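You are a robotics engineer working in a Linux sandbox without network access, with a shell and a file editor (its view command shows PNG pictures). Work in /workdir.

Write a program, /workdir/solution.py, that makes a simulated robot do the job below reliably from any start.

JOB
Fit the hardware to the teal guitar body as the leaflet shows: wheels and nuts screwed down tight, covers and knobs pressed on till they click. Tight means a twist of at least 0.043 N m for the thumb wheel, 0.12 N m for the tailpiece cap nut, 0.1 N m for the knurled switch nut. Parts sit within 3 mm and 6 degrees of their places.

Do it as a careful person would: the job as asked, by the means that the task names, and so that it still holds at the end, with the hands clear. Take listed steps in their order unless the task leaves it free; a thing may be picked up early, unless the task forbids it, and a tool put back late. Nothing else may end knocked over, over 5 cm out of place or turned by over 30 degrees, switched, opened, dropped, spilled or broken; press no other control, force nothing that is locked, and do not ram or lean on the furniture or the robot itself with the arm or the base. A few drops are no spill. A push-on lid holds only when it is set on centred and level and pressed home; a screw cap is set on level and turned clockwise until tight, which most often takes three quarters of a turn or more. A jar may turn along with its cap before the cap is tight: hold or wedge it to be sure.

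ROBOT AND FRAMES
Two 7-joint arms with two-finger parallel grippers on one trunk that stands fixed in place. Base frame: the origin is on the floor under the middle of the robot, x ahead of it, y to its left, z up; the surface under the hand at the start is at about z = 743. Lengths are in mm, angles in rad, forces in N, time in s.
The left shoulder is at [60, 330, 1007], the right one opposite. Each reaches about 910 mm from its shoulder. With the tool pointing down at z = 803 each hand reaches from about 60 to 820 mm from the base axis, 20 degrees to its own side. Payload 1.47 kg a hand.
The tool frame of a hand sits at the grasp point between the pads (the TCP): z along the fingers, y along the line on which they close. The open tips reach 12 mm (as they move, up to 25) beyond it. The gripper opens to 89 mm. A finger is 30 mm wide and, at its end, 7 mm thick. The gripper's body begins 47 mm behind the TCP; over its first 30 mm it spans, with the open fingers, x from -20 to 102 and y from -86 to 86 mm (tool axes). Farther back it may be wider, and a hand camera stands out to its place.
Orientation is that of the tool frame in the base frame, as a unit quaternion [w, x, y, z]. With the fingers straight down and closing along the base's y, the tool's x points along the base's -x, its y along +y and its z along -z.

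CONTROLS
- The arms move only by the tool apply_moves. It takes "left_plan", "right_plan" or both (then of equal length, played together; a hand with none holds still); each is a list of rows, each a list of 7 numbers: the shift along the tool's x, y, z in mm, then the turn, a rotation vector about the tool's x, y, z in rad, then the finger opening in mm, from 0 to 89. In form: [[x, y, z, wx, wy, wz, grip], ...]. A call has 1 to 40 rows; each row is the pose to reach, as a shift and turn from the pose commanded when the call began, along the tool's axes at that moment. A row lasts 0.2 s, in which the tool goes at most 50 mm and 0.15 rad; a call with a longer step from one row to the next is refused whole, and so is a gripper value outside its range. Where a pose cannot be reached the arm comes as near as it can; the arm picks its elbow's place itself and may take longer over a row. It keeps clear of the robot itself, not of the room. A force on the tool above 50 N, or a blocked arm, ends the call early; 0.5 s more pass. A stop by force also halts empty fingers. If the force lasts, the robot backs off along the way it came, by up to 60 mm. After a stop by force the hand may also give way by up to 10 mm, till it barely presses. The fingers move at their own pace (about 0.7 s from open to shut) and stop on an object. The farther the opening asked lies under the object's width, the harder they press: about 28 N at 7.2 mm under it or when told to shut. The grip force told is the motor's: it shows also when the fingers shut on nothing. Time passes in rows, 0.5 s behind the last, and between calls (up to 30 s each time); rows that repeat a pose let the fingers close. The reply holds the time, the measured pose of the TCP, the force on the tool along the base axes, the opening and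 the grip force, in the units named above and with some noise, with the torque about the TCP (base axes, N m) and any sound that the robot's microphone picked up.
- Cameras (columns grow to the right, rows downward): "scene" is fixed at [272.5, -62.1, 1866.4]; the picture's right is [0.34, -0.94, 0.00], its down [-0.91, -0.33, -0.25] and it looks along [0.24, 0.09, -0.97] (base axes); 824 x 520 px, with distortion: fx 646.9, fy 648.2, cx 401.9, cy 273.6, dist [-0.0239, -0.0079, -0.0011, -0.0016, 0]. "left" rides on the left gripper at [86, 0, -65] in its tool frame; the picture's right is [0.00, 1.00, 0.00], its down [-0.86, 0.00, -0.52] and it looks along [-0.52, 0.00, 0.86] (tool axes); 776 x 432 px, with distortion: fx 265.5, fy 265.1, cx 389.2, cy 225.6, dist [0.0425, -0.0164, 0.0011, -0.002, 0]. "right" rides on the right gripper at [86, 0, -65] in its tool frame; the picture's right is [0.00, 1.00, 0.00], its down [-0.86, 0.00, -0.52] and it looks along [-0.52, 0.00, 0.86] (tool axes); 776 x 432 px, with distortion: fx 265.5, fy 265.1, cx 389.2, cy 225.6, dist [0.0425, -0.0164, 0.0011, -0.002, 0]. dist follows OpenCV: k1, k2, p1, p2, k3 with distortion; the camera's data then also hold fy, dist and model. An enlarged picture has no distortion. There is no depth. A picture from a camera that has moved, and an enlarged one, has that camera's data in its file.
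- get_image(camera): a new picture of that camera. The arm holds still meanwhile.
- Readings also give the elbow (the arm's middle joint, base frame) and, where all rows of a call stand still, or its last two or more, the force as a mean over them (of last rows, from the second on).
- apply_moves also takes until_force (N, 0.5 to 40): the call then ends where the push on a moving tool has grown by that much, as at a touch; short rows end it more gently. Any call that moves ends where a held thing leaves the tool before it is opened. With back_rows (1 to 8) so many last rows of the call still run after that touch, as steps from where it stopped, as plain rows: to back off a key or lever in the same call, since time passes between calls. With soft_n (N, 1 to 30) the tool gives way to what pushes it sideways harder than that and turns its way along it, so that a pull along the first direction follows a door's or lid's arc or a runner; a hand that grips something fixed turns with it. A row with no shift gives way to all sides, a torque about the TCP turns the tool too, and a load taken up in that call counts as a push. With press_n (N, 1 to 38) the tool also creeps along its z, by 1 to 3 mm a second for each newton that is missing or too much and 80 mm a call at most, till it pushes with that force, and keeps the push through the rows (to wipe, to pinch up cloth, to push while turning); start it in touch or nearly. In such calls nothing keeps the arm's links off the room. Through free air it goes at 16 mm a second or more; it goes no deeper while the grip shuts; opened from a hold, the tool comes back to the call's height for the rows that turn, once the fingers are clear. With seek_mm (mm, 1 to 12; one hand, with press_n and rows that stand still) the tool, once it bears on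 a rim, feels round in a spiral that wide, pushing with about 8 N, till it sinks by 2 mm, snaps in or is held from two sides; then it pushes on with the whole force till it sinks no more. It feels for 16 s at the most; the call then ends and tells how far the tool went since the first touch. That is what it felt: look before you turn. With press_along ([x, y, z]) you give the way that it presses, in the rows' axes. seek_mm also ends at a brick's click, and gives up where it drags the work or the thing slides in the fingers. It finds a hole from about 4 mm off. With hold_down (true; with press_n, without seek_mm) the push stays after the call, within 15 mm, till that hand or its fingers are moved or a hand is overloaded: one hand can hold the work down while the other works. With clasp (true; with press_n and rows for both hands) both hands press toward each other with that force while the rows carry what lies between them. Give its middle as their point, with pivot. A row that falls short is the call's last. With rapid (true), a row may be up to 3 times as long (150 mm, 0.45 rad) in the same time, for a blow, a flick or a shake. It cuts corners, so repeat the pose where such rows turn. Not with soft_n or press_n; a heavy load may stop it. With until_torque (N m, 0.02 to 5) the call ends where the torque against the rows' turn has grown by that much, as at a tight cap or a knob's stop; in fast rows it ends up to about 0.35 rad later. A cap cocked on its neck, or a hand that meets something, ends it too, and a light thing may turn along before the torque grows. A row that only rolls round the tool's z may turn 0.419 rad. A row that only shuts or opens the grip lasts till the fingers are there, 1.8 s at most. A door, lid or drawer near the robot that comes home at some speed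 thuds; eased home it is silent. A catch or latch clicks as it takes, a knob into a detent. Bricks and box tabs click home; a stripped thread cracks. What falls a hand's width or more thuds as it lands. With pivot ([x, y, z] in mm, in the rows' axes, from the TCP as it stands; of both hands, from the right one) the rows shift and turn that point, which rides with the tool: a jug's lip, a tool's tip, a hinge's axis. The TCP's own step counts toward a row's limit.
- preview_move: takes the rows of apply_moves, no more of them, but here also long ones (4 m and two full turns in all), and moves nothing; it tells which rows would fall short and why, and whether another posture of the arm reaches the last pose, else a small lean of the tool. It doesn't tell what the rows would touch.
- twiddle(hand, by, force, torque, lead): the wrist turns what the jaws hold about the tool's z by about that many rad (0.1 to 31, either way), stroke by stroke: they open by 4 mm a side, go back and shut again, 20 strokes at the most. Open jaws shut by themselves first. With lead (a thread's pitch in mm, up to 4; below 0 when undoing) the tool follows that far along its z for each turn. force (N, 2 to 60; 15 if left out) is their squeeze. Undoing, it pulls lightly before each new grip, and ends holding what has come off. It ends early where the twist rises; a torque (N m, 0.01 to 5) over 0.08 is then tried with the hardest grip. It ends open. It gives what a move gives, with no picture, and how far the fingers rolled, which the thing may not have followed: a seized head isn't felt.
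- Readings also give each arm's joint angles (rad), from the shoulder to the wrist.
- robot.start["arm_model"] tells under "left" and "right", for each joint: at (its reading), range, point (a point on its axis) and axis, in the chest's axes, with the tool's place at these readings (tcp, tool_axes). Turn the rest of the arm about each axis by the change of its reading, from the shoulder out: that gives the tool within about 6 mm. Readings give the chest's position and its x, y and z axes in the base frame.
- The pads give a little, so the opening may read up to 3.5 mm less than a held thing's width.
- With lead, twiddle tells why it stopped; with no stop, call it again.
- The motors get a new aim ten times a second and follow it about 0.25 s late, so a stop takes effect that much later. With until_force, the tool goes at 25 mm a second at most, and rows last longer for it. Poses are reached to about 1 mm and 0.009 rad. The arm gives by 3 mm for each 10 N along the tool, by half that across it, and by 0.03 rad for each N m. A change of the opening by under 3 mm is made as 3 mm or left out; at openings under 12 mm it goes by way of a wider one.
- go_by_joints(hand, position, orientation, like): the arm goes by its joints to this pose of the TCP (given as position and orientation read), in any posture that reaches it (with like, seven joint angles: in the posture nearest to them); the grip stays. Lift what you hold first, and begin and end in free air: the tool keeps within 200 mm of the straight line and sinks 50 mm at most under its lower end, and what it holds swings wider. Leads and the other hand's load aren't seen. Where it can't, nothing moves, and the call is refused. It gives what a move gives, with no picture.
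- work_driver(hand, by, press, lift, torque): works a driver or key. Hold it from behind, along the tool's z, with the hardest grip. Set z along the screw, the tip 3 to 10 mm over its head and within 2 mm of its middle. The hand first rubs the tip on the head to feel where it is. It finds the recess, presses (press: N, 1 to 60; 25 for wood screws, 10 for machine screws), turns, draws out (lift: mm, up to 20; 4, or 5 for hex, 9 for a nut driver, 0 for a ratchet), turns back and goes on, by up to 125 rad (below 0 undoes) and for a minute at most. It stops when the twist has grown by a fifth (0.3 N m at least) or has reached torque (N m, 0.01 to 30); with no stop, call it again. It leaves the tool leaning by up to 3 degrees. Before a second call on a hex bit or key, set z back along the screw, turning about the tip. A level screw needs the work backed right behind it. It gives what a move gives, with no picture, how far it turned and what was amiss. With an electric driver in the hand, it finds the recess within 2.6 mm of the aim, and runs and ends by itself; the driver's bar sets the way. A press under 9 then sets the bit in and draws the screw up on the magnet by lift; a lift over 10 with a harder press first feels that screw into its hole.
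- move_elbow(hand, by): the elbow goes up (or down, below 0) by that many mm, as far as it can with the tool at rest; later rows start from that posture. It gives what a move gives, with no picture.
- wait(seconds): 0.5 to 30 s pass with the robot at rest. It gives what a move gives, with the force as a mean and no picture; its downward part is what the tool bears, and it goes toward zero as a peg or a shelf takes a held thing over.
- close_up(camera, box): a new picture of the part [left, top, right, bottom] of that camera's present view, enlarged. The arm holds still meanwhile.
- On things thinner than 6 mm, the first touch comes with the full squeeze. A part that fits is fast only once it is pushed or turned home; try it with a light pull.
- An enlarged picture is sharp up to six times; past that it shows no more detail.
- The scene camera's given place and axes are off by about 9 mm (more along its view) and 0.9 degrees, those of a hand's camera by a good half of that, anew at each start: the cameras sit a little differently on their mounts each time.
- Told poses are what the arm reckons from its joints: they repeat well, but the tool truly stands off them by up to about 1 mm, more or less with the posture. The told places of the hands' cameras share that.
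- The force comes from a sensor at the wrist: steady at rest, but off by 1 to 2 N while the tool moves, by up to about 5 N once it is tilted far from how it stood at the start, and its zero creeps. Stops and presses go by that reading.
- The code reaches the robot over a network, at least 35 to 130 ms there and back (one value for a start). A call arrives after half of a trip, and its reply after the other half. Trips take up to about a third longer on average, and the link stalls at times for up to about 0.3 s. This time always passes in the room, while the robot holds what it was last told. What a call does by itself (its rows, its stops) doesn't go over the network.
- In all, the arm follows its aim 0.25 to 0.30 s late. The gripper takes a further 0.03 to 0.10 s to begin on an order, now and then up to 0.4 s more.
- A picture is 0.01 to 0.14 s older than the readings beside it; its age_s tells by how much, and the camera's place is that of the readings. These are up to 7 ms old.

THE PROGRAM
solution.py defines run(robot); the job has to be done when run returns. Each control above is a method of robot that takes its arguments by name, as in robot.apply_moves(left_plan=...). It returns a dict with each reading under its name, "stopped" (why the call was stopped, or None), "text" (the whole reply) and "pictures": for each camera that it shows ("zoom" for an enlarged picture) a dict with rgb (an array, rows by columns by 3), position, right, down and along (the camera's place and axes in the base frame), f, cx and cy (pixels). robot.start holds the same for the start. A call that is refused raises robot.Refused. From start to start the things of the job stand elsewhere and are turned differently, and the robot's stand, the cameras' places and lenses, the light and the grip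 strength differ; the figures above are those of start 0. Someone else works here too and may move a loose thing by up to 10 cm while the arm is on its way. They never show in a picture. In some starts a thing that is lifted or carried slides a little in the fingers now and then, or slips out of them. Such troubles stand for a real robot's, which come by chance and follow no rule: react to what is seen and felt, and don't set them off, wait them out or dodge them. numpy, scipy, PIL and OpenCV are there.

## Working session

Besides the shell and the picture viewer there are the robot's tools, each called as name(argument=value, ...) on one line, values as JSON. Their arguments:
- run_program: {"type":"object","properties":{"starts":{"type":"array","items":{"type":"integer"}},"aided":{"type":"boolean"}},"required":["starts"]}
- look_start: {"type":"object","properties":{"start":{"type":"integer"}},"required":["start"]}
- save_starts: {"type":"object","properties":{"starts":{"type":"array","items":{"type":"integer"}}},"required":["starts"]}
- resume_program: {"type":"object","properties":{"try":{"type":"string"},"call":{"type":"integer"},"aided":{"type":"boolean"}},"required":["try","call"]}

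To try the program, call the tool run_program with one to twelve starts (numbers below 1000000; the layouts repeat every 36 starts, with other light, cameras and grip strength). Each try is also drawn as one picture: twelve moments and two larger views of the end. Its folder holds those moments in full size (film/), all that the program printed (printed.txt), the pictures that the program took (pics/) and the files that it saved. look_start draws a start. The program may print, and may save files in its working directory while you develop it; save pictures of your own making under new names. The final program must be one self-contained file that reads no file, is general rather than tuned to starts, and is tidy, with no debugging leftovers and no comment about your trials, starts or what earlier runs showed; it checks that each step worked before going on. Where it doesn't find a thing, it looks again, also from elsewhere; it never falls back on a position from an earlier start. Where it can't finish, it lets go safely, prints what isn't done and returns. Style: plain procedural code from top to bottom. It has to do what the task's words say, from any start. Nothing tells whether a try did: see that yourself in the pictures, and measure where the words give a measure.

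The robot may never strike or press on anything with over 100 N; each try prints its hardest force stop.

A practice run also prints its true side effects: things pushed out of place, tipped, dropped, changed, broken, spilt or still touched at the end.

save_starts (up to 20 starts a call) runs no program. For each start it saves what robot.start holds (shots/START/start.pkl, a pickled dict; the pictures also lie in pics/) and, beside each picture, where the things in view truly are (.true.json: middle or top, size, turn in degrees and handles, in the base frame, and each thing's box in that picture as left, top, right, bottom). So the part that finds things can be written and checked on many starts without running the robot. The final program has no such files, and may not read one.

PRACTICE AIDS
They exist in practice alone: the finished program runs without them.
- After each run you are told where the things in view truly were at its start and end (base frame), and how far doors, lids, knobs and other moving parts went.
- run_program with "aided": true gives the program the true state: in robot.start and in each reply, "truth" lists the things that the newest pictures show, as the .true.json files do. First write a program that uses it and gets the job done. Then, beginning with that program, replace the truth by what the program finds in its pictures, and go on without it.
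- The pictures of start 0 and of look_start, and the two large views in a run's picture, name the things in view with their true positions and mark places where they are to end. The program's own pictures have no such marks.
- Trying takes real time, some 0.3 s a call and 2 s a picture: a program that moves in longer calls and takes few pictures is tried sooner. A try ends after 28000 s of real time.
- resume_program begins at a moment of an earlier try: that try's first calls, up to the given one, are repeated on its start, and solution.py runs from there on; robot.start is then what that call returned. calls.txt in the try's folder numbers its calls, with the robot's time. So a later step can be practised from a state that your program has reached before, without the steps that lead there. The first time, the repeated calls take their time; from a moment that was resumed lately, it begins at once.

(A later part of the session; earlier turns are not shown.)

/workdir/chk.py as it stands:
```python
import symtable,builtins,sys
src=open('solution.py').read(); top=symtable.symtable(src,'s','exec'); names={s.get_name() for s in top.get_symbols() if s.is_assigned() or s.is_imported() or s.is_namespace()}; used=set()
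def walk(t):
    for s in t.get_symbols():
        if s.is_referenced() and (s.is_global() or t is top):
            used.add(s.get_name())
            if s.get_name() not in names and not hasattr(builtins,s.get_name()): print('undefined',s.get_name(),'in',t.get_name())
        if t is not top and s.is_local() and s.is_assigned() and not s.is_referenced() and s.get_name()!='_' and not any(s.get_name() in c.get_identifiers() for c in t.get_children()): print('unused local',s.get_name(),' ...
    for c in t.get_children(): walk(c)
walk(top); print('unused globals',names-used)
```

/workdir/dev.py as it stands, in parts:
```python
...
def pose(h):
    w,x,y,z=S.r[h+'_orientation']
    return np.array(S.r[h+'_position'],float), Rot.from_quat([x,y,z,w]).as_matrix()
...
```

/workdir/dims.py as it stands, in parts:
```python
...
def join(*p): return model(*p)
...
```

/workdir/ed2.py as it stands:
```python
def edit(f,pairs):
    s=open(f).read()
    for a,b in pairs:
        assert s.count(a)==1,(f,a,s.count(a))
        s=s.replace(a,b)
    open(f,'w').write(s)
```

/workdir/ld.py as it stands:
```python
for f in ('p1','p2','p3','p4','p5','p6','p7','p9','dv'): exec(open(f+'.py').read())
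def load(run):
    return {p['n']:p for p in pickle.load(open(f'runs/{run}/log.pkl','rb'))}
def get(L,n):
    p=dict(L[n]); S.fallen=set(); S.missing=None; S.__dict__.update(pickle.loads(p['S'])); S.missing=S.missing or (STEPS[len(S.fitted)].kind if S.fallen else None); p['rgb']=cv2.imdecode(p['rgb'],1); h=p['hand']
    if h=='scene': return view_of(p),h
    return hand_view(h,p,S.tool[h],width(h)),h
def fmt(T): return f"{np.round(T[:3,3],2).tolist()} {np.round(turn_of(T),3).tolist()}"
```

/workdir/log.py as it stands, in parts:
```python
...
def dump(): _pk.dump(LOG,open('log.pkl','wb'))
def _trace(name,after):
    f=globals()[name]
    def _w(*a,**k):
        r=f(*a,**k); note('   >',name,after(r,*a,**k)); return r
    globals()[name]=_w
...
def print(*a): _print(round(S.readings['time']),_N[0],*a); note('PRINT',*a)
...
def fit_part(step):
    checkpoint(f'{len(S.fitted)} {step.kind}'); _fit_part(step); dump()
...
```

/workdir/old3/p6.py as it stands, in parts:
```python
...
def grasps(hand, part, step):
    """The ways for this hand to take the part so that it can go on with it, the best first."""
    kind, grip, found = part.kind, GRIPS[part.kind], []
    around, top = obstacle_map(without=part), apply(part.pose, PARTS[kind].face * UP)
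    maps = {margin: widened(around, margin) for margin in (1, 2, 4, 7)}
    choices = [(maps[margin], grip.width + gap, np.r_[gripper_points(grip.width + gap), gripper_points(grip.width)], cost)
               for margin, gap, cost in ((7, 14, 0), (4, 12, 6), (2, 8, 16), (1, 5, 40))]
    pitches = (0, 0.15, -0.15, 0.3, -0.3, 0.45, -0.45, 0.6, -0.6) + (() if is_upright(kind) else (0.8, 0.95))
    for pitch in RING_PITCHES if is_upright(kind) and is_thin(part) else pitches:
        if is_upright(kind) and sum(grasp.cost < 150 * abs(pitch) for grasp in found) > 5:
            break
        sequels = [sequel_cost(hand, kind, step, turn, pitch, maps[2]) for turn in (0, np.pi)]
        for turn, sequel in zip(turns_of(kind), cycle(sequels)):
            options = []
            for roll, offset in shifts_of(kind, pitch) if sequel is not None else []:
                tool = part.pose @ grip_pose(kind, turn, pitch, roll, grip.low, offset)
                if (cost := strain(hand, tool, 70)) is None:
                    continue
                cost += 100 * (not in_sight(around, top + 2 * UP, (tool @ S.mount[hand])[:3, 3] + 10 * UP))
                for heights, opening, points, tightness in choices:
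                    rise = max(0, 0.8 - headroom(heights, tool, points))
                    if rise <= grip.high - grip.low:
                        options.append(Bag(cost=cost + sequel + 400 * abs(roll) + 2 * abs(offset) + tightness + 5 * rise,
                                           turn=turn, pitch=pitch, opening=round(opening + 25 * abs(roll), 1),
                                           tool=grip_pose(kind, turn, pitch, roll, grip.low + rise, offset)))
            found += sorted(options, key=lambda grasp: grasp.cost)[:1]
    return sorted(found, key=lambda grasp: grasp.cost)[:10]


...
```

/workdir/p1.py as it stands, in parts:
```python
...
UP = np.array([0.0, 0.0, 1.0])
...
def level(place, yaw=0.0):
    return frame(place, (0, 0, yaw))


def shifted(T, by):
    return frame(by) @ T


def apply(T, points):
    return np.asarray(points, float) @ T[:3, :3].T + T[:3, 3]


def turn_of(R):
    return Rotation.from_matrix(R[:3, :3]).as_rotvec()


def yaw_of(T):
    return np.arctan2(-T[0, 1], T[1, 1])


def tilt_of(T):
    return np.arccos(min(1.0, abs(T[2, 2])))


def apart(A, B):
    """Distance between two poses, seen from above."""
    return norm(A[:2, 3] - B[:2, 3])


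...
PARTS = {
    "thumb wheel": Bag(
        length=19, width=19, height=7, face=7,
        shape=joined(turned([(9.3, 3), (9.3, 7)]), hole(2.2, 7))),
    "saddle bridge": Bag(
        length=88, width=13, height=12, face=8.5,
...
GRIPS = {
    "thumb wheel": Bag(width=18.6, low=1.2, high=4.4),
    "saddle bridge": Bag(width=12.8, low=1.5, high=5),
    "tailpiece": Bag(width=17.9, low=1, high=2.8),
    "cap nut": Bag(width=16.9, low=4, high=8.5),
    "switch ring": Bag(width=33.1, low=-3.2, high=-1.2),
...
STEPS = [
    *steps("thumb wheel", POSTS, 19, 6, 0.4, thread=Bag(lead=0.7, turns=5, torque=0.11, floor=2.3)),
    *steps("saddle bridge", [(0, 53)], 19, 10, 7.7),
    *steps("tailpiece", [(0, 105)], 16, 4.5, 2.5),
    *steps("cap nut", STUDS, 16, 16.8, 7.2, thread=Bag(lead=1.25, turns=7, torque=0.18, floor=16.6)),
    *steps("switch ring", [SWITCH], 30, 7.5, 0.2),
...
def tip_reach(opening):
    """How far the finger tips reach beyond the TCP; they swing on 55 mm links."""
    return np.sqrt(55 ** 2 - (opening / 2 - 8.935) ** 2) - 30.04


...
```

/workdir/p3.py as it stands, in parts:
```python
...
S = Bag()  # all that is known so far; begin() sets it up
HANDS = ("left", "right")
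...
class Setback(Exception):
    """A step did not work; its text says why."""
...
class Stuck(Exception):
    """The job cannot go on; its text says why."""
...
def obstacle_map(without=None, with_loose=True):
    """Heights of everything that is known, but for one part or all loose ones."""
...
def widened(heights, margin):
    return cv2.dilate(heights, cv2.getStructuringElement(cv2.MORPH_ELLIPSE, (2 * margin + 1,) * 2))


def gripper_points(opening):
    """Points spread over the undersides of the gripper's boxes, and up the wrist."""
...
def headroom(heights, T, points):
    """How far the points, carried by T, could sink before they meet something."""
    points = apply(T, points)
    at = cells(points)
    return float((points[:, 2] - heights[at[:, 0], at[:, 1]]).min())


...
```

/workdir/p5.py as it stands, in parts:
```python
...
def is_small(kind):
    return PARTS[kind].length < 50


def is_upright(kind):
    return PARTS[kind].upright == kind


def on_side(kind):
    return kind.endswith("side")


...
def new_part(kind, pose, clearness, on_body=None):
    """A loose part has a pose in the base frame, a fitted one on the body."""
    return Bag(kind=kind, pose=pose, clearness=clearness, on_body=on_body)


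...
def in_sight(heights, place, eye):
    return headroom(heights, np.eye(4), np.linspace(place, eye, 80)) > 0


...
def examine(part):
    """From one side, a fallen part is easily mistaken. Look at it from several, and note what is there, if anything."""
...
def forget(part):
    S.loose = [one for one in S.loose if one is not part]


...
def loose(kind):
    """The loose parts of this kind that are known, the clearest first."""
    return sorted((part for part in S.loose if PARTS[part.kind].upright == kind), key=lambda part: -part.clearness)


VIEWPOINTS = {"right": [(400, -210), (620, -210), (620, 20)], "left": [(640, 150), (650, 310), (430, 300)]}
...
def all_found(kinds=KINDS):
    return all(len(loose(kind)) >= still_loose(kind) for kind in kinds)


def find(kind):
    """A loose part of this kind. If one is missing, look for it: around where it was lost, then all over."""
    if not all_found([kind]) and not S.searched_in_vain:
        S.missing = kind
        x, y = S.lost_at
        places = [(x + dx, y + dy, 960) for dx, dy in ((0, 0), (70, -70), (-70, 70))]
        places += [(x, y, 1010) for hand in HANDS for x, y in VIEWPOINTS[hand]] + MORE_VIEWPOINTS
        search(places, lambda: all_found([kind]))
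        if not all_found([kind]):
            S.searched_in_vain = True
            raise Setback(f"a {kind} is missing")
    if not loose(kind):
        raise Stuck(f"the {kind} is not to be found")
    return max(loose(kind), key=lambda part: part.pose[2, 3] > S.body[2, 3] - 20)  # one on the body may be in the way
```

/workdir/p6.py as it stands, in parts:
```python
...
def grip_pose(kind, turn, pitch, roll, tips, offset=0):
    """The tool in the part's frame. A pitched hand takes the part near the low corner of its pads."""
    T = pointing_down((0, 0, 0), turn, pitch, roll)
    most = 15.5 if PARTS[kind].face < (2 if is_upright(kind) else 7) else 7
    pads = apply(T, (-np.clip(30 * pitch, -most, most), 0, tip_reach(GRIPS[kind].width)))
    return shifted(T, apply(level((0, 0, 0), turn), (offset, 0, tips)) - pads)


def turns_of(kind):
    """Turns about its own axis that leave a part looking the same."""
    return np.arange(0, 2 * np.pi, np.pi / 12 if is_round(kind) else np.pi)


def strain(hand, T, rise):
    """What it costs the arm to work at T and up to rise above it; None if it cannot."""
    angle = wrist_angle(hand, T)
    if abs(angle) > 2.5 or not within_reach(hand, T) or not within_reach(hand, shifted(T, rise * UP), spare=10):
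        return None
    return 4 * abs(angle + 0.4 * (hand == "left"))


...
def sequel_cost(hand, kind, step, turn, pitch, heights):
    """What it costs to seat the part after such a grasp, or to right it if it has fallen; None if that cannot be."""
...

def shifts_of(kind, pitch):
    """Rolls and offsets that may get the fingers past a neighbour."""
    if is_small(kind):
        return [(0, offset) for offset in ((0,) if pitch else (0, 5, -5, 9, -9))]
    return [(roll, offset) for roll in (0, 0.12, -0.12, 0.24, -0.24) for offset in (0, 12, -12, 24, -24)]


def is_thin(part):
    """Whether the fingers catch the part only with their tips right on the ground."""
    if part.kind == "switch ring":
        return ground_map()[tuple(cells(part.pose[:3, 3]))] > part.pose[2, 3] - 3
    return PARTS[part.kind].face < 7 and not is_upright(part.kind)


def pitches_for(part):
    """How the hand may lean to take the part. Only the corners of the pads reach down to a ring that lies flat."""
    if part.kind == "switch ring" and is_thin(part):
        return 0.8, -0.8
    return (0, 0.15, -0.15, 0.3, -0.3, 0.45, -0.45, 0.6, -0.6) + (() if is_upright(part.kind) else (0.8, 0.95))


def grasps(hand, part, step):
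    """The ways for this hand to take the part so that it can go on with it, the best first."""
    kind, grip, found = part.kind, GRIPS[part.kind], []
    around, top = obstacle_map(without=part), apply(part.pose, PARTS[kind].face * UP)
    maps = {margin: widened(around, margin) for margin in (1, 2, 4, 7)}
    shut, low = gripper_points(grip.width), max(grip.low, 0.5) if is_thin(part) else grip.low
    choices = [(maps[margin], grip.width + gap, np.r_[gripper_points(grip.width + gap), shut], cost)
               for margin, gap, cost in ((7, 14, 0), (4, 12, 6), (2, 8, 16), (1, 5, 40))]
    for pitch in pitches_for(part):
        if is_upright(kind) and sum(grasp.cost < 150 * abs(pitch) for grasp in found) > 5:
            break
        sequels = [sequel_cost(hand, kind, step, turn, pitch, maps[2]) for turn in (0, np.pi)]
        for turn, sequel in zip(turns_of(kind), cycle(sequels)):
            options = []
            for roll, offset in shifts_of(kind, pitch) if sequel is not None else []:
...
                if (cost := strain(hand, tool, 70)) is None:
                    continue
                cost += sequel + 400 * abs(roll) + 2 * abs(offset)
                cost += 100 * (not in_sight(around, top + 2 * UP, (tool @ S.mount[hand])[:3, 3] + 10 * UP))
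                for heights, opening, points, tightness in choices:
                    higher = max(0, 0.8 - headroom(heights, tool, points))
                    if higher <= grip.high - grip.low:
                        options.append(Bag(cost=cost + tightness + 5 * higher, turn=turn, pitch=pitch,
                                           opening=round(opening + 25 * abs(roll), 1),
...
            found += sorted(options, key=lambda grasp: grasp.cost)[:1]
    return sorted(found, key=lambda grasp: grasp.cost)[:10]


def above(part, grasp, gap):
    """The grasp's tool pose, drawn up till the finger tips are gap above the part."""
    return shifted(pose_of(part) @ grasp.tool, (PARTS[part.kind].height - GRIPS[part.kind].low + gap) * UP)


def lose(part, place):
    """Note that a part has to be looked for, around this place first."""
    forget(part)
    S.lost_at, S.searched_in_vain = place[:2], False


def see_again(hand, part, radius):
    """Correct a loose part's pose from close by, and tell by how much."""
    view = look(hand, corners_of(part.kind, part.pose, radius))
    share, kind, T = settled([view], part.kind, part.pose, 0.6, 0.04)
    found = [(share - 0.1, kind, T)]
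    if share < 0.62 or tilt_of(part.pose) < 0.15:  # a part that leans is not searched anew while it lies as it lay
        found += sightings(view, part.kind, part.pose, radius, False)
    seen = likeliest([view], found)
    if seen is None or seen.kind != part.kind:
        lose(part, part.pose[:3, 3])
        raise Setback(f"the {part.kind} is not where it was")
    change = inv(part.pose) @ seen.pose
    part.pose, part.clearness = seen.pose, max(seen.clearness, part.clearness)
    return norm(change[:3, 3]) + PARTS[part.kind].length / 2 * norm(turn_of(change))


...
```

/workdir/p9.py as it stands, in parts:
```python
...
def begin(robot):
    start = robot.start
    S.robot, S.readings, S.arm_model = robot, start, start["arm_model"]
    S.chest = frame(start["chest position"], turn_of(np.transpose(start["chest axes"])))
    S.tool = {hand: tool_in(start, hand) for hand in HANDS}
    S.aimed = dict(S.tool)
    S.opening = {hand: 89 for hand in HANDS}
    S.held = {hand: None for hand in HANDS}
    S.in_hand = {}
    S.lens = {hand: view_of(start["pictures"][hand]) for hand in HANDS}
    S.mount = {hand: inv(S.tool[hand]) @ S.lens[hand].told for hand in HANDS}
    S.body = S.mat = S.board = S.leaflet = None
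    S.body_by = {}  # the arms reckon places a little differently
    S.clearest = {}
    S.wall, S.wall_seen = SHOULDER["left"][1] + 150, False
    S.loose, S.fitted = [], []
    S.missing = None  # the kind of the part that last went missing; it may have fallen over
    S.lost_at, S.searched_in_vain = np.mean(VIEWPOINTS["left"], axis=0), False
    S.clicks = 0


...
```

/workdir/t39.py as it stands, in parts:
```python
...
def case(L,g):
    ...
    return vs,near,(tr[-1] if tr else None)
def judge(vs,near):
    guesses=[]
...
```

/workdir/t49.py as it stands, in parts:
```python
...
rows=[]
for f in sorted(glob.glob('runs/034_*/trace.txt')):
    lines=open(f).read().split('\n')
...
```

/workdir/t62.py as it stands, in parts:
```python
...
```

View /workdir/tmp/b.png

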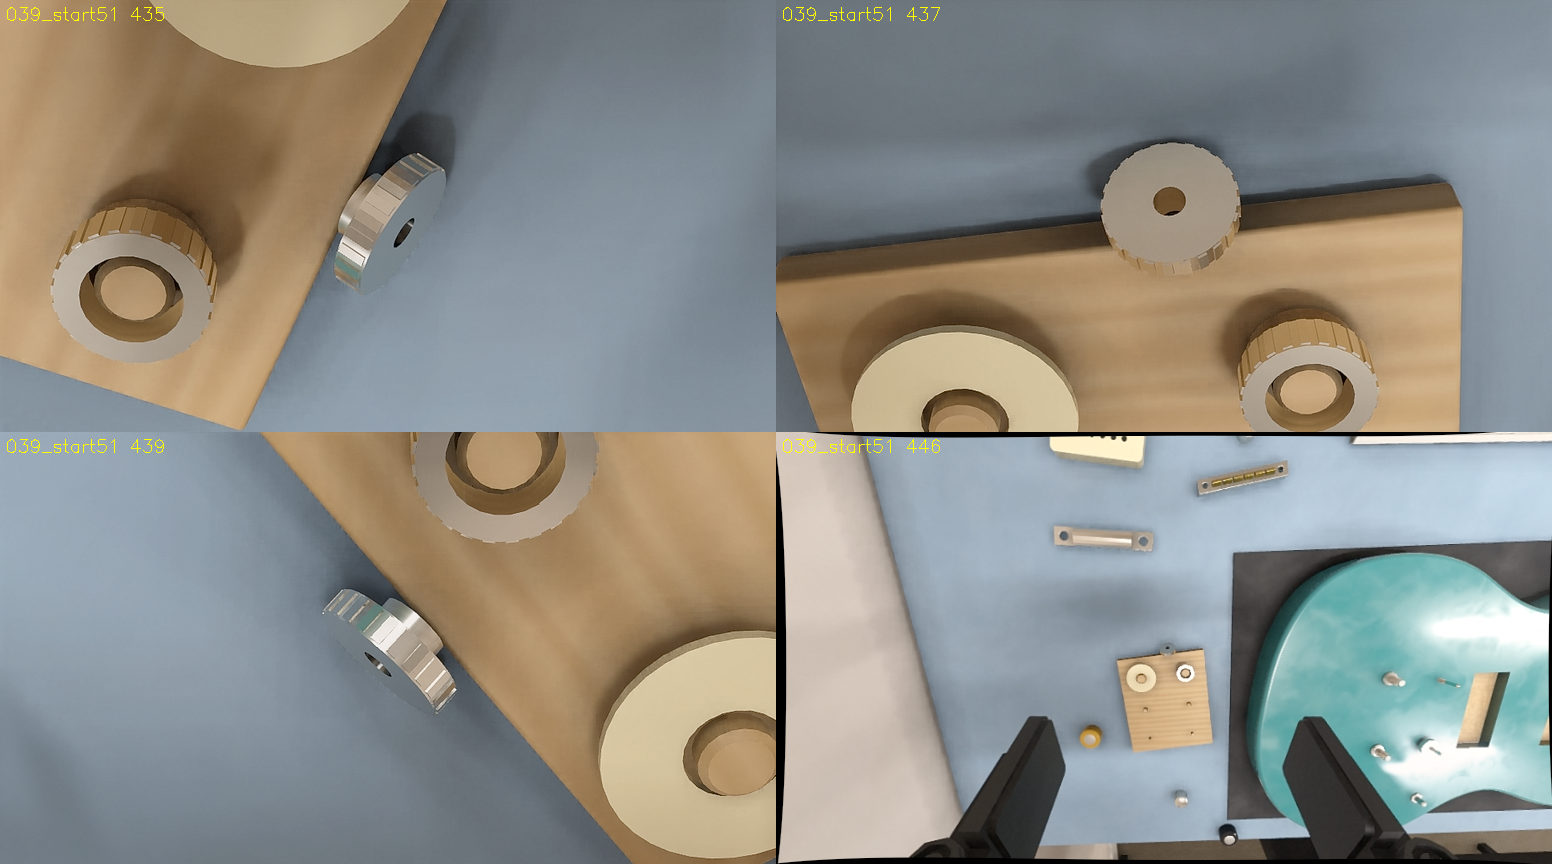

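```bash
cd /workdir && cat > t63.py <<'E'
exec(open('ld.py').read()); exec(open('ds.py').read()); exec(open('t39.py').read().split("if __name__")[0].split('\n',2)[2])
L=load('039_start51'); vs,near,t=case(L,[435,437,439]); F=judge(vs,near); part=new_part(F[0][1],F[0][2],1); S.loose.append(part)
pickle.dump((part,),open('tmp/part51.pkl','wb'))
kind=part.kind; grip=GRIPS[kind]; print(grip, apply(part.pose,(0,0,9.3)))
around=obstacle_map(without=part)
for margin in (1,2,4):
  H=widened(around,margin); pts=np.r_[gripper_points(grip.width+8),gripper_points(grip.width)]
  print('margin',margin)
  for turn in (0,np.pi):
    for pitch in (-0.6,-0.45,-0.3,0,0.3,0.45,0.6,0.8,0.95):
        row=[]
        for off in (-11,-8,-4,0,4,8,11):
            T=grip_pose(kind,turn,pitch,0,grip.low,off); hi=max(0,0.8-headroom(H,part.pose@T,pts))
            T=inv(part.pose)@shifted(part.pose@T,hi*UP); x,_,z=apply(inv(T),(0,0,9.3)); dz=tip_reach(grip.width)-z
            row.append(f"{hi:4.1f}{'*' if abs(x)<12 and dz>2.5 else ' '}({x:5.1f},{dz:4.1f})")
        if margin==2: print(round(turn,1),f'{pitch:5.2f}',f'tilt {tilt_of(part.pose@T):.2f}',' '.join(row))
        elif any('*' in r for r in row): print(round(turn,1),pitch,sum('*' in r for r in row),end='; ')
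E
python t63.py
```

```text
namespace(width=18.6, low=1.5, high=7.5) [560.00762106 307.26350112 747.66453777]
margin 1
0 0 1; 3.1 0 1; 3.1 0.3 1; 3.1 0.45 1; margin 2
0 -0.60 tilt 1.14 73.3 ( 60.0,-30.5) 76.8 ( 65.7,-30.3) 74.7 ( 67.1,-27.2) 72.7 ( 68.5,-24.1) 65.6 ( 65.5,-18.8) 63.6 ( 66.9,-15.7) 62.1 ( 68.0,-13.4)
0 -0.45 tilt 0.99 56.7 ( 41.0,-29.0) 55.1 ( 42.4,-26.8) 53.1 ( 44.3,-23.9) 51.0 ( 46.2,-21.1) 54.0 ( 52.3,-21.0) 52.0 ( 54.2,-18.1) 45.4 ( 51.4,-13.2)
0 -0.30 tilt 0.84 39.1 ( 23.2,-21.9) 37.5 ( 24.9,-20.0) 35.5 ( 27.2,-17.5) 33.4 ( 29.5,-14.9) 31.4 ( 31.8,-12.4) 34.4 ( 37.9,-13.2) 32.8 ( 39.6,-11.3)
0  0.00 tilt 0.54 31.5 (  5.1,-19.2) 29.9 (  7.3,-17.9) 27.5 ( 10.1,-15.8) 21.9 ( 11.2,-11.0) 12.4 ( 10.3,-2.8) 10.0 ( 13.1,-0.7)  0.8*( 11.4, 7.1)
0  0.30 tilt 0.24 29.6 ( -8.2,-18.1) 28.1 ( -5.7,-17.5) 26.1 ( -2.4,-16.7) 24.0 (  1.0,-15.9) 20.4 (  3.9,-13.5) 14.8 (  6.4,-9.3)  7.0 (  7.5,-2.6)
0  0.45 tilt 0.09 26.8 (-11.2,-14.8) 25.2 ( -8.6,-14.6) 23.2 ( -5.2,-14.3) 21.1 ( -1.8,-14.0) 16.9 (  1.5,-11.5) 11.3 (  4.6,-7.8)  4.1 (  6.7,-1.8)
0  0.60 tilt 0.07 24.4 (-13.2,-11.7) 22.7 (-10.6,-11.7) 20.5 ( -7.2,-11.7) 18.2 ( -3.7,-11.7) 13.4 ( -0.1,-9.2)  7.9 (  3.5,-6.0)  1.4 (  6.4,-1.1)
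0  0.80 tilt 0.26 22.4 (-14.9,-8.3) 20.1 (-12.2,-8.2) 17.2 ( -8.7,-8.3) 14.4 ( -5.1,-8.4)  9.0 ( -1.0,-6.1)  3.4 (  3.3,-3.6)  0.0 (  6.3,-2.5)
0  0.95 tilt 0.41 21.0 (-15.5,-5.7) 18.2 (-12.6,-5.6) 14.9 ( -9.0,-5.9) 11.6 ( -5.3,-6.1)  6.0 ( -0.7,-4.2)  0.0 (  4.0,-2.0)  0.0 (  5.7,-4.4)
3.1 -0.60 tilt 0.07  1.4 ( -6.4,-1.1)  7.9 ( -3.5,-6.0) 13.4 (  0.1,-9.2) 18.2 (  3.7,-11.7) 20.5 (  7.2,-11.7) 22.7 ( 10.6,-11.7) 24.4 ( 13.2,-11.7)
3.1 -0.45 tilt 0.09  4.1 ( -6.7,-1.8) 11.3 ( -4.6,-7.8) 16.9 ( -1.5,-11.5) 21.1 (  1.8,-14.0) 23.2 (  5.2,-14.3) 25.2 (  8.6,-14.6) 26.8 ( 11.2,-14.8)
3.1 -0.30 tilt 0.24  7.0 ( -7.5,-2.6) 14.8 ( -6.4,-9.3) 20.4 ( -3.9,-13.5) 24.0 ( -1.0,-15.9) 26.1 (  2.4,-16.7) 28.1 (  5.7,-17.5) 29.6 (  8.2,-18.1)
3.1  0.00 tilt 0.54  0.8*(-11.4, 7.1) 10.0 (-13.1,-0.7) 12.4 (-10.3,-2.8) 21.9 (-11.2,-11.0) 27.5 (-10.1,-15.8) 29.9 ( -7.3,-17.9) 31.5 ( -5.1,-19.2)
3.1  0.30 tilt 0.84  0.0 (-15.2,10.7)  0.9 (-13.0, 9.2)  3.0*(-10.7, 6.6) 13.0 (-14.4,-1.3) 15.1 (-12.1,-3.8) 25.0 (-15.6,-11.7) 26.6 (-14.0,-13.6)
3.1  0.45 tilt 0.99  0.5 (-13.9,11.5)  2.0 (-12.5, 9.4)  4.1*(-10.6, 6.5) 14.1 (-15.4,-0.8) 16.2 (-13.5,-3.6) 26.2 (-18.2,-10.9) 27.8 (-16.9,-13.0)
3.1  0.60 tilt 1.14  6.4 (-17.5,10.0)  7.9 (-16.4, 7.6) 10.0 (-14.9, 4.5) 14.4 (-15.7, 0.4) 17.2 (-14.9,-3.0) 19.2 (-13.5,-6.2) 28.8 (-19.6,-11.8)
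3.1  0.80 tilt 1.34 25.9 (-34.3, 7.3) 27.5 (-33.7, 4.8) 29.5 (-32.9, 1.5) 31.5 (-32.1,-1.9) 33.6 (-31.3,-5.2) 35.6 (-30.5,-8.5) 37.2 (-29.9,-11.0)
3.1  0.95 tilt 1.49 40.0 (-46.9,10.2) 41.5 (-46.7, 7.6) 43.6 (-46.4, 4.2) 45.6 (-46.1, 0.8) 47.7 (-45.8,-2.7) 49.7 (-45.5,-6.1) 51.3 (-45.3,-8.7)
margin 4
3.1 0.45 1; 
```

```bash
cd /workdir && cat > ed13.py <<'E'
from ed2 import edit
edit('p6.py',[
('''    if is_small(kind):
        return [(0, offset) for offset in ((0,) if pitch else (0, 5, -5, 9, -9))]
''','''    if is_small(kind):
        return [(0, offset) for offset in ((0,) if pitch and not on_side(kind) else (0, 5, -5, 9, -9))]
'''),
('''def grasps(hand, part, step):
''','''def levelled(part):
    """The frame in which grasps are laid out: the part's own, but set level about its middle if it is on its side."""
    middle = PARTS[part.kind].face * UP
    return level(apply(part.pose, middle) - middle, yaw_of(part.pose)) if on_side(part.kind) else part.pose


def pads_meet(kind, tool):
    """Whether the pads cover a part on its side where it is widest."""
    x, _, z = apply(inv(tool), PARTS[kind].face * UP)
    return abs(x) < 12 and z < tip_reach(GRIPS[kind].width) - 2


def grasps(hand, part, step):
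'''),
('''    kind, grip, found = part.kind, GRIPS[part.kind], []
''','''    kind, grip, base, found = part.kind, GRIPS[part.kind], levelled(part), []
    lean = turn_of(inv(part.pose) @ base)[1]
'''),
('''sequels = [sequel_cost(hand, kind, step, turn, pitch, maps[2]) for turn in (0, np.pi)]''',
 '''sequels = [sequel_cost(hand, kind, step, turn, pitch + lean * np.cos(turn), maps[2]) for turn in (0, np.pi)]'''),
('''tool = part.pose @ grip_pose(kind, turn, pitch, roll, low, offset)''','''tool = base @ grip_pose(kind, turn, pitch, roll, low, offset)'''),
('''                    if higher <= grip.high - grip.low:
                        options.append(Bag(cost=cost + tightness + 5 * higher, turn=turn, pitch=pitch,
                                           opening=round(opening + 25 * abs(roll), 1),
                                           tool=grip_pose(kind, turn, pitch, roll, low + higher, offset)))
''','''                    raised = inv(part.pose) @ base @ grip_pose(kind, turn, pitch, roll, low + higher, offset)
                    if pads_meet(kind, raised) if on_side(kind) else higher <= grip.high - grip.low:
                        options.append(Bag(cost=cost + tightness + 5 * higher, tool=raised, turn=turn,
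                                           pitch=pitch + lean * np.cos(turn), opening=round(opening + 25 * abs(roll), 1)))
'''),
])
E
python ed13.py; cat > t64.py <<'E'
exec(open('ld.py').read()); import time,glob
new=grasps; src=open('old3/p6.py').read(); src=src[src.index('def shifts_of'):src.index('def above')].replace('shifts_of','shifts_old').replace('RING_PITCHES','(.8,-.8)'); exec(src); old=grasps
def show(part):
    for hand in HANDS:
        S.body=S.body_by[hand]
        for f in (old,new):
            t=time.time(); g=f(hand,part,STEPS[0]); out=[]
            for x in g[:3]:
                c=apply(inv(x.tool),PARTS[part.kind].face*UP); out.append(f'c{x.cost:.0f} t{x.turn:.0f} p{x.pitch:.2f} tilt{tilt_of(part.pose@x.tool):.2f} o{x.opening:.0f} x{c[0]:.1f} d{tip_reach(GRIPS[part.kind].width)-c[2]:.1f}')
            print('  ',hand,'new' if f is new else 'old',len(g),' | '.join(out),f'{time.time()-t:.1f}s')
L=load('039_start51'); get(L,439); part,=pickle.load(open('tmp/part51.pkl','rb')); S.loose.append(part); show(part)
k=0
for run in ['039_start55','036_start47','036_start39','037_start36','037_start37']+[r[5:] for r in sorted(glob.glob('runs/034_*'))[:4]]:
    try: L=load(run)
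    except Exception: continue
    done=[]
    for n in L:
        if 'see_again' in L[n]['tag']:
            st=pickle.loads(L[n]['S'])
            for i,q in enumerate(st['loose']):
                if on_side(q.kind) and not any(apart(q.pose,d)<8 for d in done) and len(done)<1:
                    get(L,n); done.append(q.pose); print(run,n,q.kind,fmt(q.pose)); show(S.loose[i])
E
python t64.py
```

```text
   left old 0  0.1s
   left new 2 c174 t3 p0.26 tilt0.80 o31 x-11.4 d8.2 | c202 t3 p0.41 tilt0.95 o31 x-11.1 d8.1 0.1s
   right old 0  0.1s
   right new 2 c178 t3 p0.26 tilt0.80 o31 x-11.7 d8.0 | c206 t3 p0.41 tilt0.95 o31 x-11.4 d7.9 0.1s
039_start55 689 black knob on its side [583.94, 48.3, 785.06] [-0.0, 0.005, 0.027]
   left old 10 c45 t3 p-0.45 tilt0.46 o39 x3.5 d7.2 | c68 t3 p-0.30 tilt0.31 o39 x4.6 d7.6 | c83 t3 p0.00 tilt0.01 o39 x-0.0 d8.0 0.1s
   left new 10 c46 t3 p-0.44 tilt0.45 o39 x3.5 d7.2 | c69 t3 p-0.29 tilt0.30 o39 x4.6 d7.6 | c84 t3 p0.01 tilt0.00 o39 x0.0 d8.0 0.1s
   right old 8 c85 t3 p0.00 tilt0.01 o39 x-0.0 d8.0 | c92 t3 p-0.15 tilt0.16 o39 x3.3 d7.9 | c107 t3 p0.15 tilt0.14 o39 x-3.3 d7.9 0.1s
   right new 8 c86 t3 p0.01 tilt0.00 o39 x0.0 d8.0 | c93 t3 p-0.14 tilt0.15 o39 x3.3 d7.9 | c108 t3 p0.16 tilt0.15 o39 x-3.3 d7.9 0.1s
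036_start47 338 cap nut on its side [688.74, 209.82, 739.54] [0.009, -0.022, 0.555]
   left old 10 c77 t3 p-0.30 tilt0.28 o31 x5.1 d6.2 | c86 t3 p0.00 tilt0.02 o31 x-0.0 d7.7 | c97 t3 p-0.15 tilt0.13 o31 x3.5 d6.9 0.1s
   left new 10 c74 t3 p-0.32 tilt0.30 o31 x5.1 d6.1 | c94 t3 p-0.17 tilt0.15 o31 x3.5 d6.7 | c109 t3 p0.13 tilt0.15 o31 x-3.5 d6.7 0.1s
   right old 2 c193 t3 p0.60 tilt0.62 o31 x-4.7 d3.3 | c231 t3 p0.80 tilt0.82 o31 x-5.3 d1.7 0.1s
   right new 3 c189 t3 p0.58 tilt0.60 o31 x-4.6 d3.5 | c237 t3 p0.78 tilt0.80 o31 x-8.6 d5.4 | c265 t3 p0.93 tilt0.95 o31 x-8.7 d4.9 0.1s
036_start39 478 cap nut on its side [408.71, 229.34, 739.76] [-0.037, -0.032, -1.331]
   left old 10 c45 t3 p-0.60 tilt0.56 o31 x4.4 d3.8 | c61 t0 p0.80 tilt0.76 o31 x-4.7 d2.2 | c64 t3 p-0.45 tilt0.41 o31 x4.7 d4.8 0.1s
   left new 10 c46 t3 p-0.64 tilt0.60 o31 x4.4 d3.7 | c49 t0 p0.99 tilt0.95 o31 x-8.5 d5.1 | c56 t0 p0.84 tilt0.80 o31 x-4.9 d2.0 0.1s
   right old 10 c40 t0 p0.95 tilt0.91 o31 x-5.3 d1.2 | c48 t3 p-0.60 tilt0.56 o31 x4.3 d3.9 | c57 t0 p0.80 tilt0.76 o31 x-4.6 d2.3 0.1s
   right new 10 c45 t0 p0.99 tilt0.95 o31 x-8.4 d5.2 | c49 t3 p-0.64 tilt0.60 o31 x4.4 d3.8 | c51 t0 p0.84 tilt0.80 o31 x-4.8 d2.1 0.1s
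037_start36 285 thumb wheel on its side [585.98, -29.71, 784.42] [0.001, 0.001, -0.554]
   left old 8 c84 t3 p0.00 tilt0.00 o33 x-0.0 d7.9 | c98 t3 p-0.15 tilt0.15 o33 x3.5 d6.6 | c113 t3 p0.15 tilt0.15 o33 x-3.5 d6.7 0.1s
   left new 8 c84 t3 p0.00 tilt0.00 o33 x0.0 d7.9 | c98 t3 p-0.15 tilt0.15 o33 x3.5 d6.7 | c113 t3 p0.15 tilt0.15 o33 x-3.5 d6.7 0.1s
   right old 10 c41 t3 p-0.60 tilt0.60 o33 x4.0 d4.3 | c60 t3 p-0.45 tilt0.45 o33 x4.4 d5.4 | c78 t3 p-0.30 tilt0.30 o33 x5.0 d6.4 0.1s
   right new 10 c41 t3 p-0.60 tilt0.60 o33 x4.0 d4.3 | c60 t3 p-0.45 tilt0.45 o33 x4.4 d5.4 | c78 t3 p-0.30 tilt0.30 o33 x5.0 d6.4 0.1s
037_start37 308 switch nut on its side [491.84, 49.43, 783.96] [0.0, 0.0, 3.139]
   left old 10 c56 t0 p0.80 tilt0.80 o33 x-4.9 d2.0 | c78 t0 p0.60 tilt0.60 o33 x-4.5 d3.7 | c97 t0 p0.45 tilt0.45 o33 x-4.7 d4.7 0.1s
   left new 10 c50 t0 p0.95 tilt0.95 o33 x-8.5 d5.1 | c56 t0 p0.80 tilt0.80 o33 x-4.9 d2.0 | c78 t0 p0.60 tilt0.60 o33 x-4.5 d3.7 0.1s
   right old 10 c40 t0 p0.95 tilt0.95 o33 x-5.4 d1.2 | c50 t3 p-0.60 tilt0.60 o33 x4.5 d3.7 | c57 t0 p0.80 tilt0.80 o33 x-4.7 d2.2 0.1s
   right new 10 c50 t3 p-0.60 tilt0.60 o33 x4.5 d3.7 | c50 t0 p0.95 tilt0.95 o33 x-8.3 d5.2 | c57 t0 p0.80 tilt0.80 o33 x-4.7 d2.2 0.1s
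034_start38 224 cap nut on its side [439.06, -47.23, 785.54] [0.002, -0.048, -0.302]
   left old 10 c41 t3 p-0.60 tilt0.55 o31 x4.5 d3.7 | c65 t3 p-0.45 tilt0.40 o29 x4.7 d4.7 | c84 t3 p-0.30 tilt0.25 o29 x5.2 d5.7 0.1s
   left new 10 c42 t3 p-0.65 tilt0.60 o31 x4.5 d3.6 | c59 t3 p-0.50 tilt0.45 o29 x4.8 d4.6 | c78 t3 p-0.35 tilt0.30 o29 x5.3 d5.6 0.1s
   right old 10 c45 t3 p-0.60 tilt0.55 o31 x4.6 d3.6 | c64 t0 p0.80 tilt0.75 o31 x-4.9 d2.0 | c69 t3 p-0.45 tilt0.40 o29 x4.8 d4.5 0.1s
   right new 10 c46 t3 p-0.65 tilt0.60 o31 x4.6 d3.5 | c52 t0 p1.00 tilt0.95 o31 x-8.7 d4.9 | c63 t3 p-0.50 tilt0.45 o29 x4.8 d4.5 0.1s
034_start39 380 cap nut on its side [541.48, 48.39, 785.06] [0.029, -0.009, 2.576]
   left old 9 c57 t0 p0.80 tilt0.78 o31 x-4.9 d2.1 | c79 t0 p0.60 tilt0.58 o31 x-4.4 d3.7 | c98 t0 p0.45 tilt0.43 o31 x-4.7 d4.7 0.1s
   left new 10 c48 t0 p0.97 tilt0.95 o31 x-8.6 d5.0 | c64 t0 p0.82 tilt0.80 o31 x-8.5 d5.5 | c76 t0 p0.62 tilt0.60 o31 x-4.5 d3.6 0.1s
   right old 10 c47 t3 p-0.60 tilt0.58 o31 x4.4 d3.8 | c59 t0 p0.80 tilt0.78 o31 x-4.8 d2.2 | c66 t3 p-0.45 tilt0.43 o31 x4.7 d4.8 0.1s
   right new 10 c45 t3 p-0.62 tilt0.60 o31 x4.4 d3.7 | c50 t0 p0.97 tilt0.95 o31 x-8.5 d5.1 | c57 t0 p0.82 tilt0.80 o31 x-4.9 d2.0 0.1s
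034_start40 269 black knob on its side [586.89, 72.46, 784.97] [-0.008, 0.001, -3.092]
   left old 10 c17 t0 p0.95 tilt0.94 o39 x-1.9 d3.6 | c33 t0 p0.80 tilt0.79 o39 x-1.7 d5.2 | c60 t0 p0.60 tilt0.59 o39 x-2.5 d6.6 0.1s
   left new 10 c16 t0 p0.96 tilt0.95 o39 x-1.9 d3.6 | c33 t0 p0.81 tilt0.80 o39 x-1.7 d5.1 | c60 t0 p0.61 tilt0.60 o39 x-2.5 d6.6 0.1s
   right old 8 c22 t0 p0.95 tilt0.94 o39 x-2.5 d3.2 | c39 t0 p0.80 tilt0.79 o39 x-2.2 d4.7 | c62 t0 p0.60 tilt0.59 o39 x-2.5 d6.6 0.1s
   right new 8 c21 t0 p0.96 tilt0.95 o39 x-2.5 d3.2 | c38 t0 p0.81 tilt0.80 o39 x-2.2 d4.7 | c62 t0 p0.61 tilt0.60 o39 x-2.5 d6.6 0.1s
034_start41 436 gold knob on its side [641.81, 63.54, 785.2] [-0.057, -0.085, -1.11]
   left old 10 c72 t3 p-0.30 tilt0.20 o39 x4.6 d7.6 | c87 t3 p0.00 tilt0.10 o39 x-0.0 d8.0 | c94 t3 p-0.15 tilt0.05 o39 x3.3 d7.9 0.1s
   left new 10 c57 t3 p-0.40 tilt0.30 o39 x4.6 d7.6 | c80 t3 p-0.25 tilt0.15 o39 x3.3 d7.9 | c95 t3 p0.05 tilt0.15 o39 x-3.3 d7.9 0.1s
   right old 10 c22 t0 p0.95 tilt0.85 o39 x-1.9 d3.7 | c29 t3 p-0.60 tilt0.50 o39 x2.5 d6.6 | c38 t0 p0.80 tilt0.70 o39 x-1.6 d5.3 0.1s
   right new 10 c11 t0 p1.05 tilt0.95 o39 x-2.4 d3.3 | c27 t0 p0.90 tilt0.80 o39 x-2.2 d4.7 | c37 t3 p-0.55 tilt0.45 o39 x3.5 d7.2 0.1s
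```

```bash
cd /workdir && cat > ed14.py <<'E'
from ed2 import edit
edit('p6.py',[
('tip_reach(GRIPS[kind].width) - 2\n','tip_reach(GRIPS[kind].width) - 2.8\n'),
('''def lose(part, place):
    """Note that a part has to be looked for, around this place first."""
    forget(part)
    S.lost_at, S.searched_in_vain = place[:2], False
''','''def lose(part, place=None):
    """Note that a part has to be looked for: where it lay, or else around the place where it left the fingers."""
    forget(part)
    S.last_seen = part if place is None else None
    S.lost_at, S.searched_in_vain = (part.pose[:3, 3] if place is None else place)[:2], False
'''),
('''        lose(part, part.pose[:3, 3])
        raise Setback(f"the {part.kind} is not where it was")''','''        lose(part)
        raise Setback(f"the {part.kind} is not where it was")'''),
('''    lose(part, part.pose[:3, 3])
    raise Setback(f"no hand''','''    lose(part)
    raise Setback(f"no hand'''),
('''        lose(part, part.pose[:3, 3])
        raise Setback(f"a finger met''','''        lose(part)
        raise Setback(f"a finger met'''),
('''                        options.append(Bag(cost=cost + tightness + 5 * higher, tool=raised, turn=turn,
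                                           pitch=pitch + lean * np.cos(turn), opening=round(opening + 25 * abs(roll), 1)))
''','''                        options.append(Bag(cost=cost + tightness + 5 * higher, opening=round(opening + 25 * abs(roll), 1),
                                           tool=raised, turn=turn, pitch=pitch + lean * np.cos(turn)))
'''),
])
edit('p5.py',[
('''    """A loose part of this kind. If one is missing, look for it: around where it was lost, then all over."""
    if not all_found([kind]) and not S.searched_in_vain:
        S.missing = kind
''','''    """A loose part of this kind. If one is missing, look for it: where it lay, around there, then all over."""
    if not all_found([kind]) and not S.searched_in_vain:
        S.missing, last_seen, S.last_seen = kind, S.last_seen, None
        if last_seen is not None:
            examine(last_seen)
'''),
])
edit('p9.py',[
('''    S.lost_at, S.searched_in_vain = np.mean(VIEWPOINTS["left"], axis=0), False
''','''    S.last_seen, S.lost_at, S.searched_in_vain = None, np.mean(VIEWPOINTS["left"], axis=0), False
'''),
])
E
python ed14.py; sed -n '/^def grasps/,/^def above/p' p6.py
```

```text
def grasps(hand, part, step):
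    """The ways for this hand to take the part so that it can go on with it, the best first."""
    kind, grip, base, found = part.kind, GRIPS[part.kind], levelled(part), []
    lean = turn_of(inv(part.pose) @ base)[1]
    around, top = obstacle_map(without=part), apply(part.pose, PARTS[kind].face * UP)
    maps = {margin: widened(around, margin) for margin in (1, 2, 4, 7)}
    shut, low = gripper_points(grip.width), max(grip.low, 0.5) if is_thin(part) else grip.low
    choices = [(maps[margin], grip.width + gap, np.r_[gripper_points(grip.width + gap), shut], cost)
               for margin, gap, cost in ((7, 14, 0), (4, 12, 6), (2, 8, 16), (1, 5, 40))]
    for pitch in pitches_for(part):
        if is_upright(kind) and sum(grasp.cost < 150 * abs(pitch) for grasp in found) > 5:
            break
        sequels = [sequel_cost(hand, kind, step, turn, pitch + lean * np.cos(turn), maps[2]) for turn in (0, np.pi)]
        for turn, sequel in zip(turns_of(kind), cycle(sequels)):
            options = []
            for roll, offset in shifts_of(kind, pitch) if sequel is not None else []:
                tool = base @ grip_pose(kind, turn, pitch, roll, low, offset)
                if (cost := strain(hand, tool, 70)) is None:
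                    continue
                cost += sequel + 400 * abs(roll) + 2 * abs(offset)
                cost += 100 * (not in_sight(around, top + 2 * UP, (tool @ S.mount[hand])[:3, 3] + 10 * UP))
                for heights, opening, points, tightness in choices:
                    higher = max(0, 0.8 - headroom(heights, tool, points))
                    raised = inv(part.pose) @ base @ grip_pose(kind, turn, pitch, roll, low + higher, offset)
                    if pads_meet(kind, raised) if on_side(kind) else higher <= grip.high - grip.low:
                        options.append(Bag(cost=cost + tightness + 5 * higher, opening=round(opening + 25 * abs(roll), 1),
                                           tool=raised, turn=turn, pitch=pitch + lean * np.cos(turn)))
            found += sorted(options, key=lambda grasp: grasp.cost)[:1]
    return sorted(found, key=lambda grasp: grasp.cost)[:10]


def above(part, grasp, gap):
```

```bash
cd /workdir && cat > ed15.py <<'E'
s=open('p6.py').read()
a=s.index('def grasps(hand'); b=s.index('def above(')
s=s[:a]+'''def room_around(part):
    """What stands around a part, and the openings to try among it: the narrower the fingers' berth, the dearer."""
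    heights, grip = obstacle_map(without=part), GRIPS[part.kind]
    berths = [Bag(heights=widened(heights, margin), opening=grip.width + gap, cost=cost,
                  points=np.r_[gripper_points(grip.width + gap), gripper_points(grip.width)])
              for margin, gap, cost in ((7, 14, 0), (4, 12, 6), (2, 8, 16), (1, 5, 40))]
    return Bag(heights=heights, berths=berths, low=max(grip.low, 0.5) if is_thin(part) else grip.low)


def clear_grasps(hand, part, turn, pitch, room):
    """The grasps at this turn and pitch that the arm reaches with the fingers clear of everything else."""
    kind, grip, base, found = part.kind, GRIPS[part.kind], levelled(part), []
    top = apply(part.pose, PARTS[kind].face * UP)
    for roll, offset in shifts_of(kind, pitch):
        lowest = base @ grip_pose(kind, turn, pitch, roll, room.low, offset)
        if (cost := strain(hand, lowest, 70)) is None:
            continue
        unseen = not in_sight(room.heights, top + 2 * UP, (lowest @ S.mount[hand])[:3, 3] + 10 * UP)
        cost += 400 * abs(roll) + 2 * abs(offset) + 100 * unseen
        for berth in room.berths:
            higher = max(0, 0.8 - headroom(berth.heights, lowest, berth.points))
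            tool = inv(part.pose) @ base @ grip_pose(kind, turn, pitch, roll, room.low + higher, offset)
            if pads_meet(kind, tool) if on_side(kind) else higher <= grip.high - grip.low:
                found.append(Bag(cost=cost + berth.cost + 5 * higher, tool=tool,
                                 opening=round(berth.opening + 25 * abs(roll), 1)))
    return found


def grasps(hand, part, step):
    """The ways for this hand to take the part so that it can go on with it, the best first."""
    kind, room, found = part.kind, room_around(part), []
    lean, heights = turn_of(inv(part.pose) @ levelled(part))[1], widened(room.heights, 2)
    for pitch in pitches_for(part):
        if is_upright(kind) and sum(grasp.cost < 150 * abs(pitch) for grasp in found) > 5:
            break
        sequels = [sequel_cost(hand, kind, step, turn, pitch + lean * np.cos(turn), heights) for turn in (0, np.pi)]
        for turn, sequel in zip(turns_of(kind), cycle(sequels)):
            if sequel is not None and (options := clear_grasps(hand, part, turn, pitch, room)):
                best = min(options, key=lambda grasp: grasp.cost)
                best.cost, best.turn, best.pitch = best.cost + sequel, turn, pitch + lean * np.cos(turn)
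                found.append(best)
    return sorted(found, key=lambda grasp: grasp.cost)[:10]


'''+s[b:]
open('p6.py','w').write(s)
E
python ed15.py; python t64.py | head -12; python t62.py | tail -12
cat > e27.py <<'E'


_trace('examine',lambda r,p:f'{p.kind} => {r and (r.kind,round(float(r.clearness),2),fmt(r.pose))}')
def go(robot):
    L={p['n']:p for p in _pk.load(open('/workdir/runs/039_start51/log.pkl','rb'))}
    S.__dict__.update(_pk.loads(L[439]['S'])); S.robot=robot; _N[0]=439
    S.last_seen=new_part('thumb wheel on its side',level((560,308,740)),1); S.searched_in_vain=False
    t0=S.readings['time']; _c=globals()['call']
    def call(control,**a):
        if S.readings['time']>t0+330: raise Stuck('time')
        return _c(control,**a)
    globals()['call']=call
    fit_part(STEPS[1]); print('DONE')
E
./mk log.py e27.py; python chk.py | grep undefined; grep -n "^ *4[34][089]" runs/039_start51/calls.txt | cut -c1-150; awk 'length>120{print FILENAME":"FNR": "$0}' p?.py
```

```text
   left old 0  0.1s
   left new 2 c174 t3 p0.26 tilt0.80 o31 x-11.4 d8.2 | c202 t3 p0.41 tilt0.95 o31 x-11.1 d8.1 0.1s
   right old 0  0.1s
   right new 2 c178 t3 p0.26 tilt0.80 o31 x-11.7 d8.0 | c206 t3 p0.41 tilt0.95 o31 x-11.4 d7.9 0.1s
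039_start55 689 black knob on its side [583.94, 48.3, 785.06] [-0.0, 0.005, 0.027]
   left old 10 c45 t3 p-0.45 tilt0.46 o39 x3.5 d7.2 | c68 t3 p-0.30 tilt0.31 o39 x4.6 d7.6 | c83 t3 p0.00 tilt0.01 o39 x-0.0 d8.0 0.1s
   left new 10 c46 t3 p-0.44 tilt0.45 o39 x3.5 d7.2 | c69 t3 p-0.29 tilt0.30 o39 x4.6 d7.6 | c84 t3 p0.01 tilt0.00 o39 x0.0 d8.0 0.1s
   right old 8 c85 t3 p0.00 tilt0.01 o39 x-0.0 d8.0 | c92 t3 p-0.15 tilt0.16 o39 x3.3 d7.9 | c107 t3 p0.15 tilt0.14 o39 x-3.3 d7.9 0.1s
   right new 8 c86 t3 p0.01 tilt0.00 o39 x0.0 d8.0 | c93 t3 p-0.14 tilt0.15 o39 x3.3 d7.9 | c108 t3 p0.16 tilt0.15 o39 x-3.3 d7.9 0.1s
036_start47 338 cap nut on its side [688.74, 209.82, 739.54] [0.009, -0.022, 0.555]
   left old 10 c77 t3 p-0.30 tilt0.28 o31 x5.1 d6.2 | c86 t3 p0.00 tilt0.02 o31 x-0.0 d7.7 | c97 t3 p-0.15 tilt0.13 o31 x3.5 d6.9 0.1s
   left new 10 c74 t3 p-0.32 tilt0.30 o31 x5.1 d6.1 | c94 t3 p-0.17 tilt0.15 o31 x3.5 d6.7 | c109 t3 p0.13 tilt0.15 o31 x-3.5 d6.7 0.1s
036_start41 left False [(45, np.float64(0.3), -0.5), (46, np.float64(0.3), -0.5), (46, np.float64(0.3), -0.5), (47, np.float64(0.3), -0.5)]
036_start41 right False [(68, np.float64(0.45), 2.7), (68, np.float64(0.45), 2.7), (69, np.float64(0.45), 2.7), (70, np.float64(0.45), 2.7)]
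036_start38 left False [(24, np.float64(0.15), -2.5), (24, np.float64(0.15), -2.5), (25, np.float64(0.15), -2.5), (29, np.float64(-0.15), -2.5)]
036_start38 right False [(4, np.float64(-3.9693807367119815e-21), -3.2), (5, np.float64(-3.834127367964431e-21), -3.2), (8, np.float64(3.834127367964431e-21), -3.2), (8, np.float64(-3.437584555285167e-21), -3.2)]
036_start45 left False [(1, np.float64(-2.2481389758954985e-20), -3.2), (2, np.float64(-2.3274447319961272e-20), -3.2), (3, np.float64(-2.248138975895498e-20), -3.2), (5, np.float64(-1.645751952831368e-20), -3.2)]
036_start45 right False [(91, np.float64(0.6), 5.6), (91, np.float64(0.6), 5.6), (92, np.float64(0.6), 5.6), (92, np.float64(0.6), 5.7)]
036_start43 left False [(23, np.float64(0.15), -2.5), (24, np.float64(0.15), -2.5), (25, np.float64(0.15), -2.5), (28, np.float64(-0.15), -2.5)]
036_start43 right False [(46, np.float64(0.3), -0.5), (46, np.float64(0.3), -0.5), (47, np.float64(0.3), -0.5), (54, np.float64(0.3), 0.9)]
038_start49 left True [(120, np.float64(0.8), 11.6), (121, np.float64(0.8), 11.6), (121, np.float64(0.8), 11.6), (122, np.float64(0.8), 11.6)]
038_start49 right True [(121, np.float64(0.8), 11.6), (121, np.float64(0.8), 11.6), (122, np.float64(0.8), 11.6), (122, np.float64(0.8), 11.6)]
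038_start40 left True [(121, np.float64(0.8), 11.6), (121, np.float64(0.8), 11.6), (122, np.float64(0.8), 11.6), (122, np.float64(0.8), 11.6)]
038_start40 right True [(120, np.float64(0.8), 11.6), (121, np.float64(0.8), 11.6), (121, np.float64(0.8), 11.6), (122, np.float64(0.8), 11.6)]
430:430 625.7 s close_up
438:438 641.8 s apply_moves
439:439 641.9 s close_up
440:440 650.5 s apply_moves
448:448 667.7 s close_up
449:449 668.5 s close_up
```

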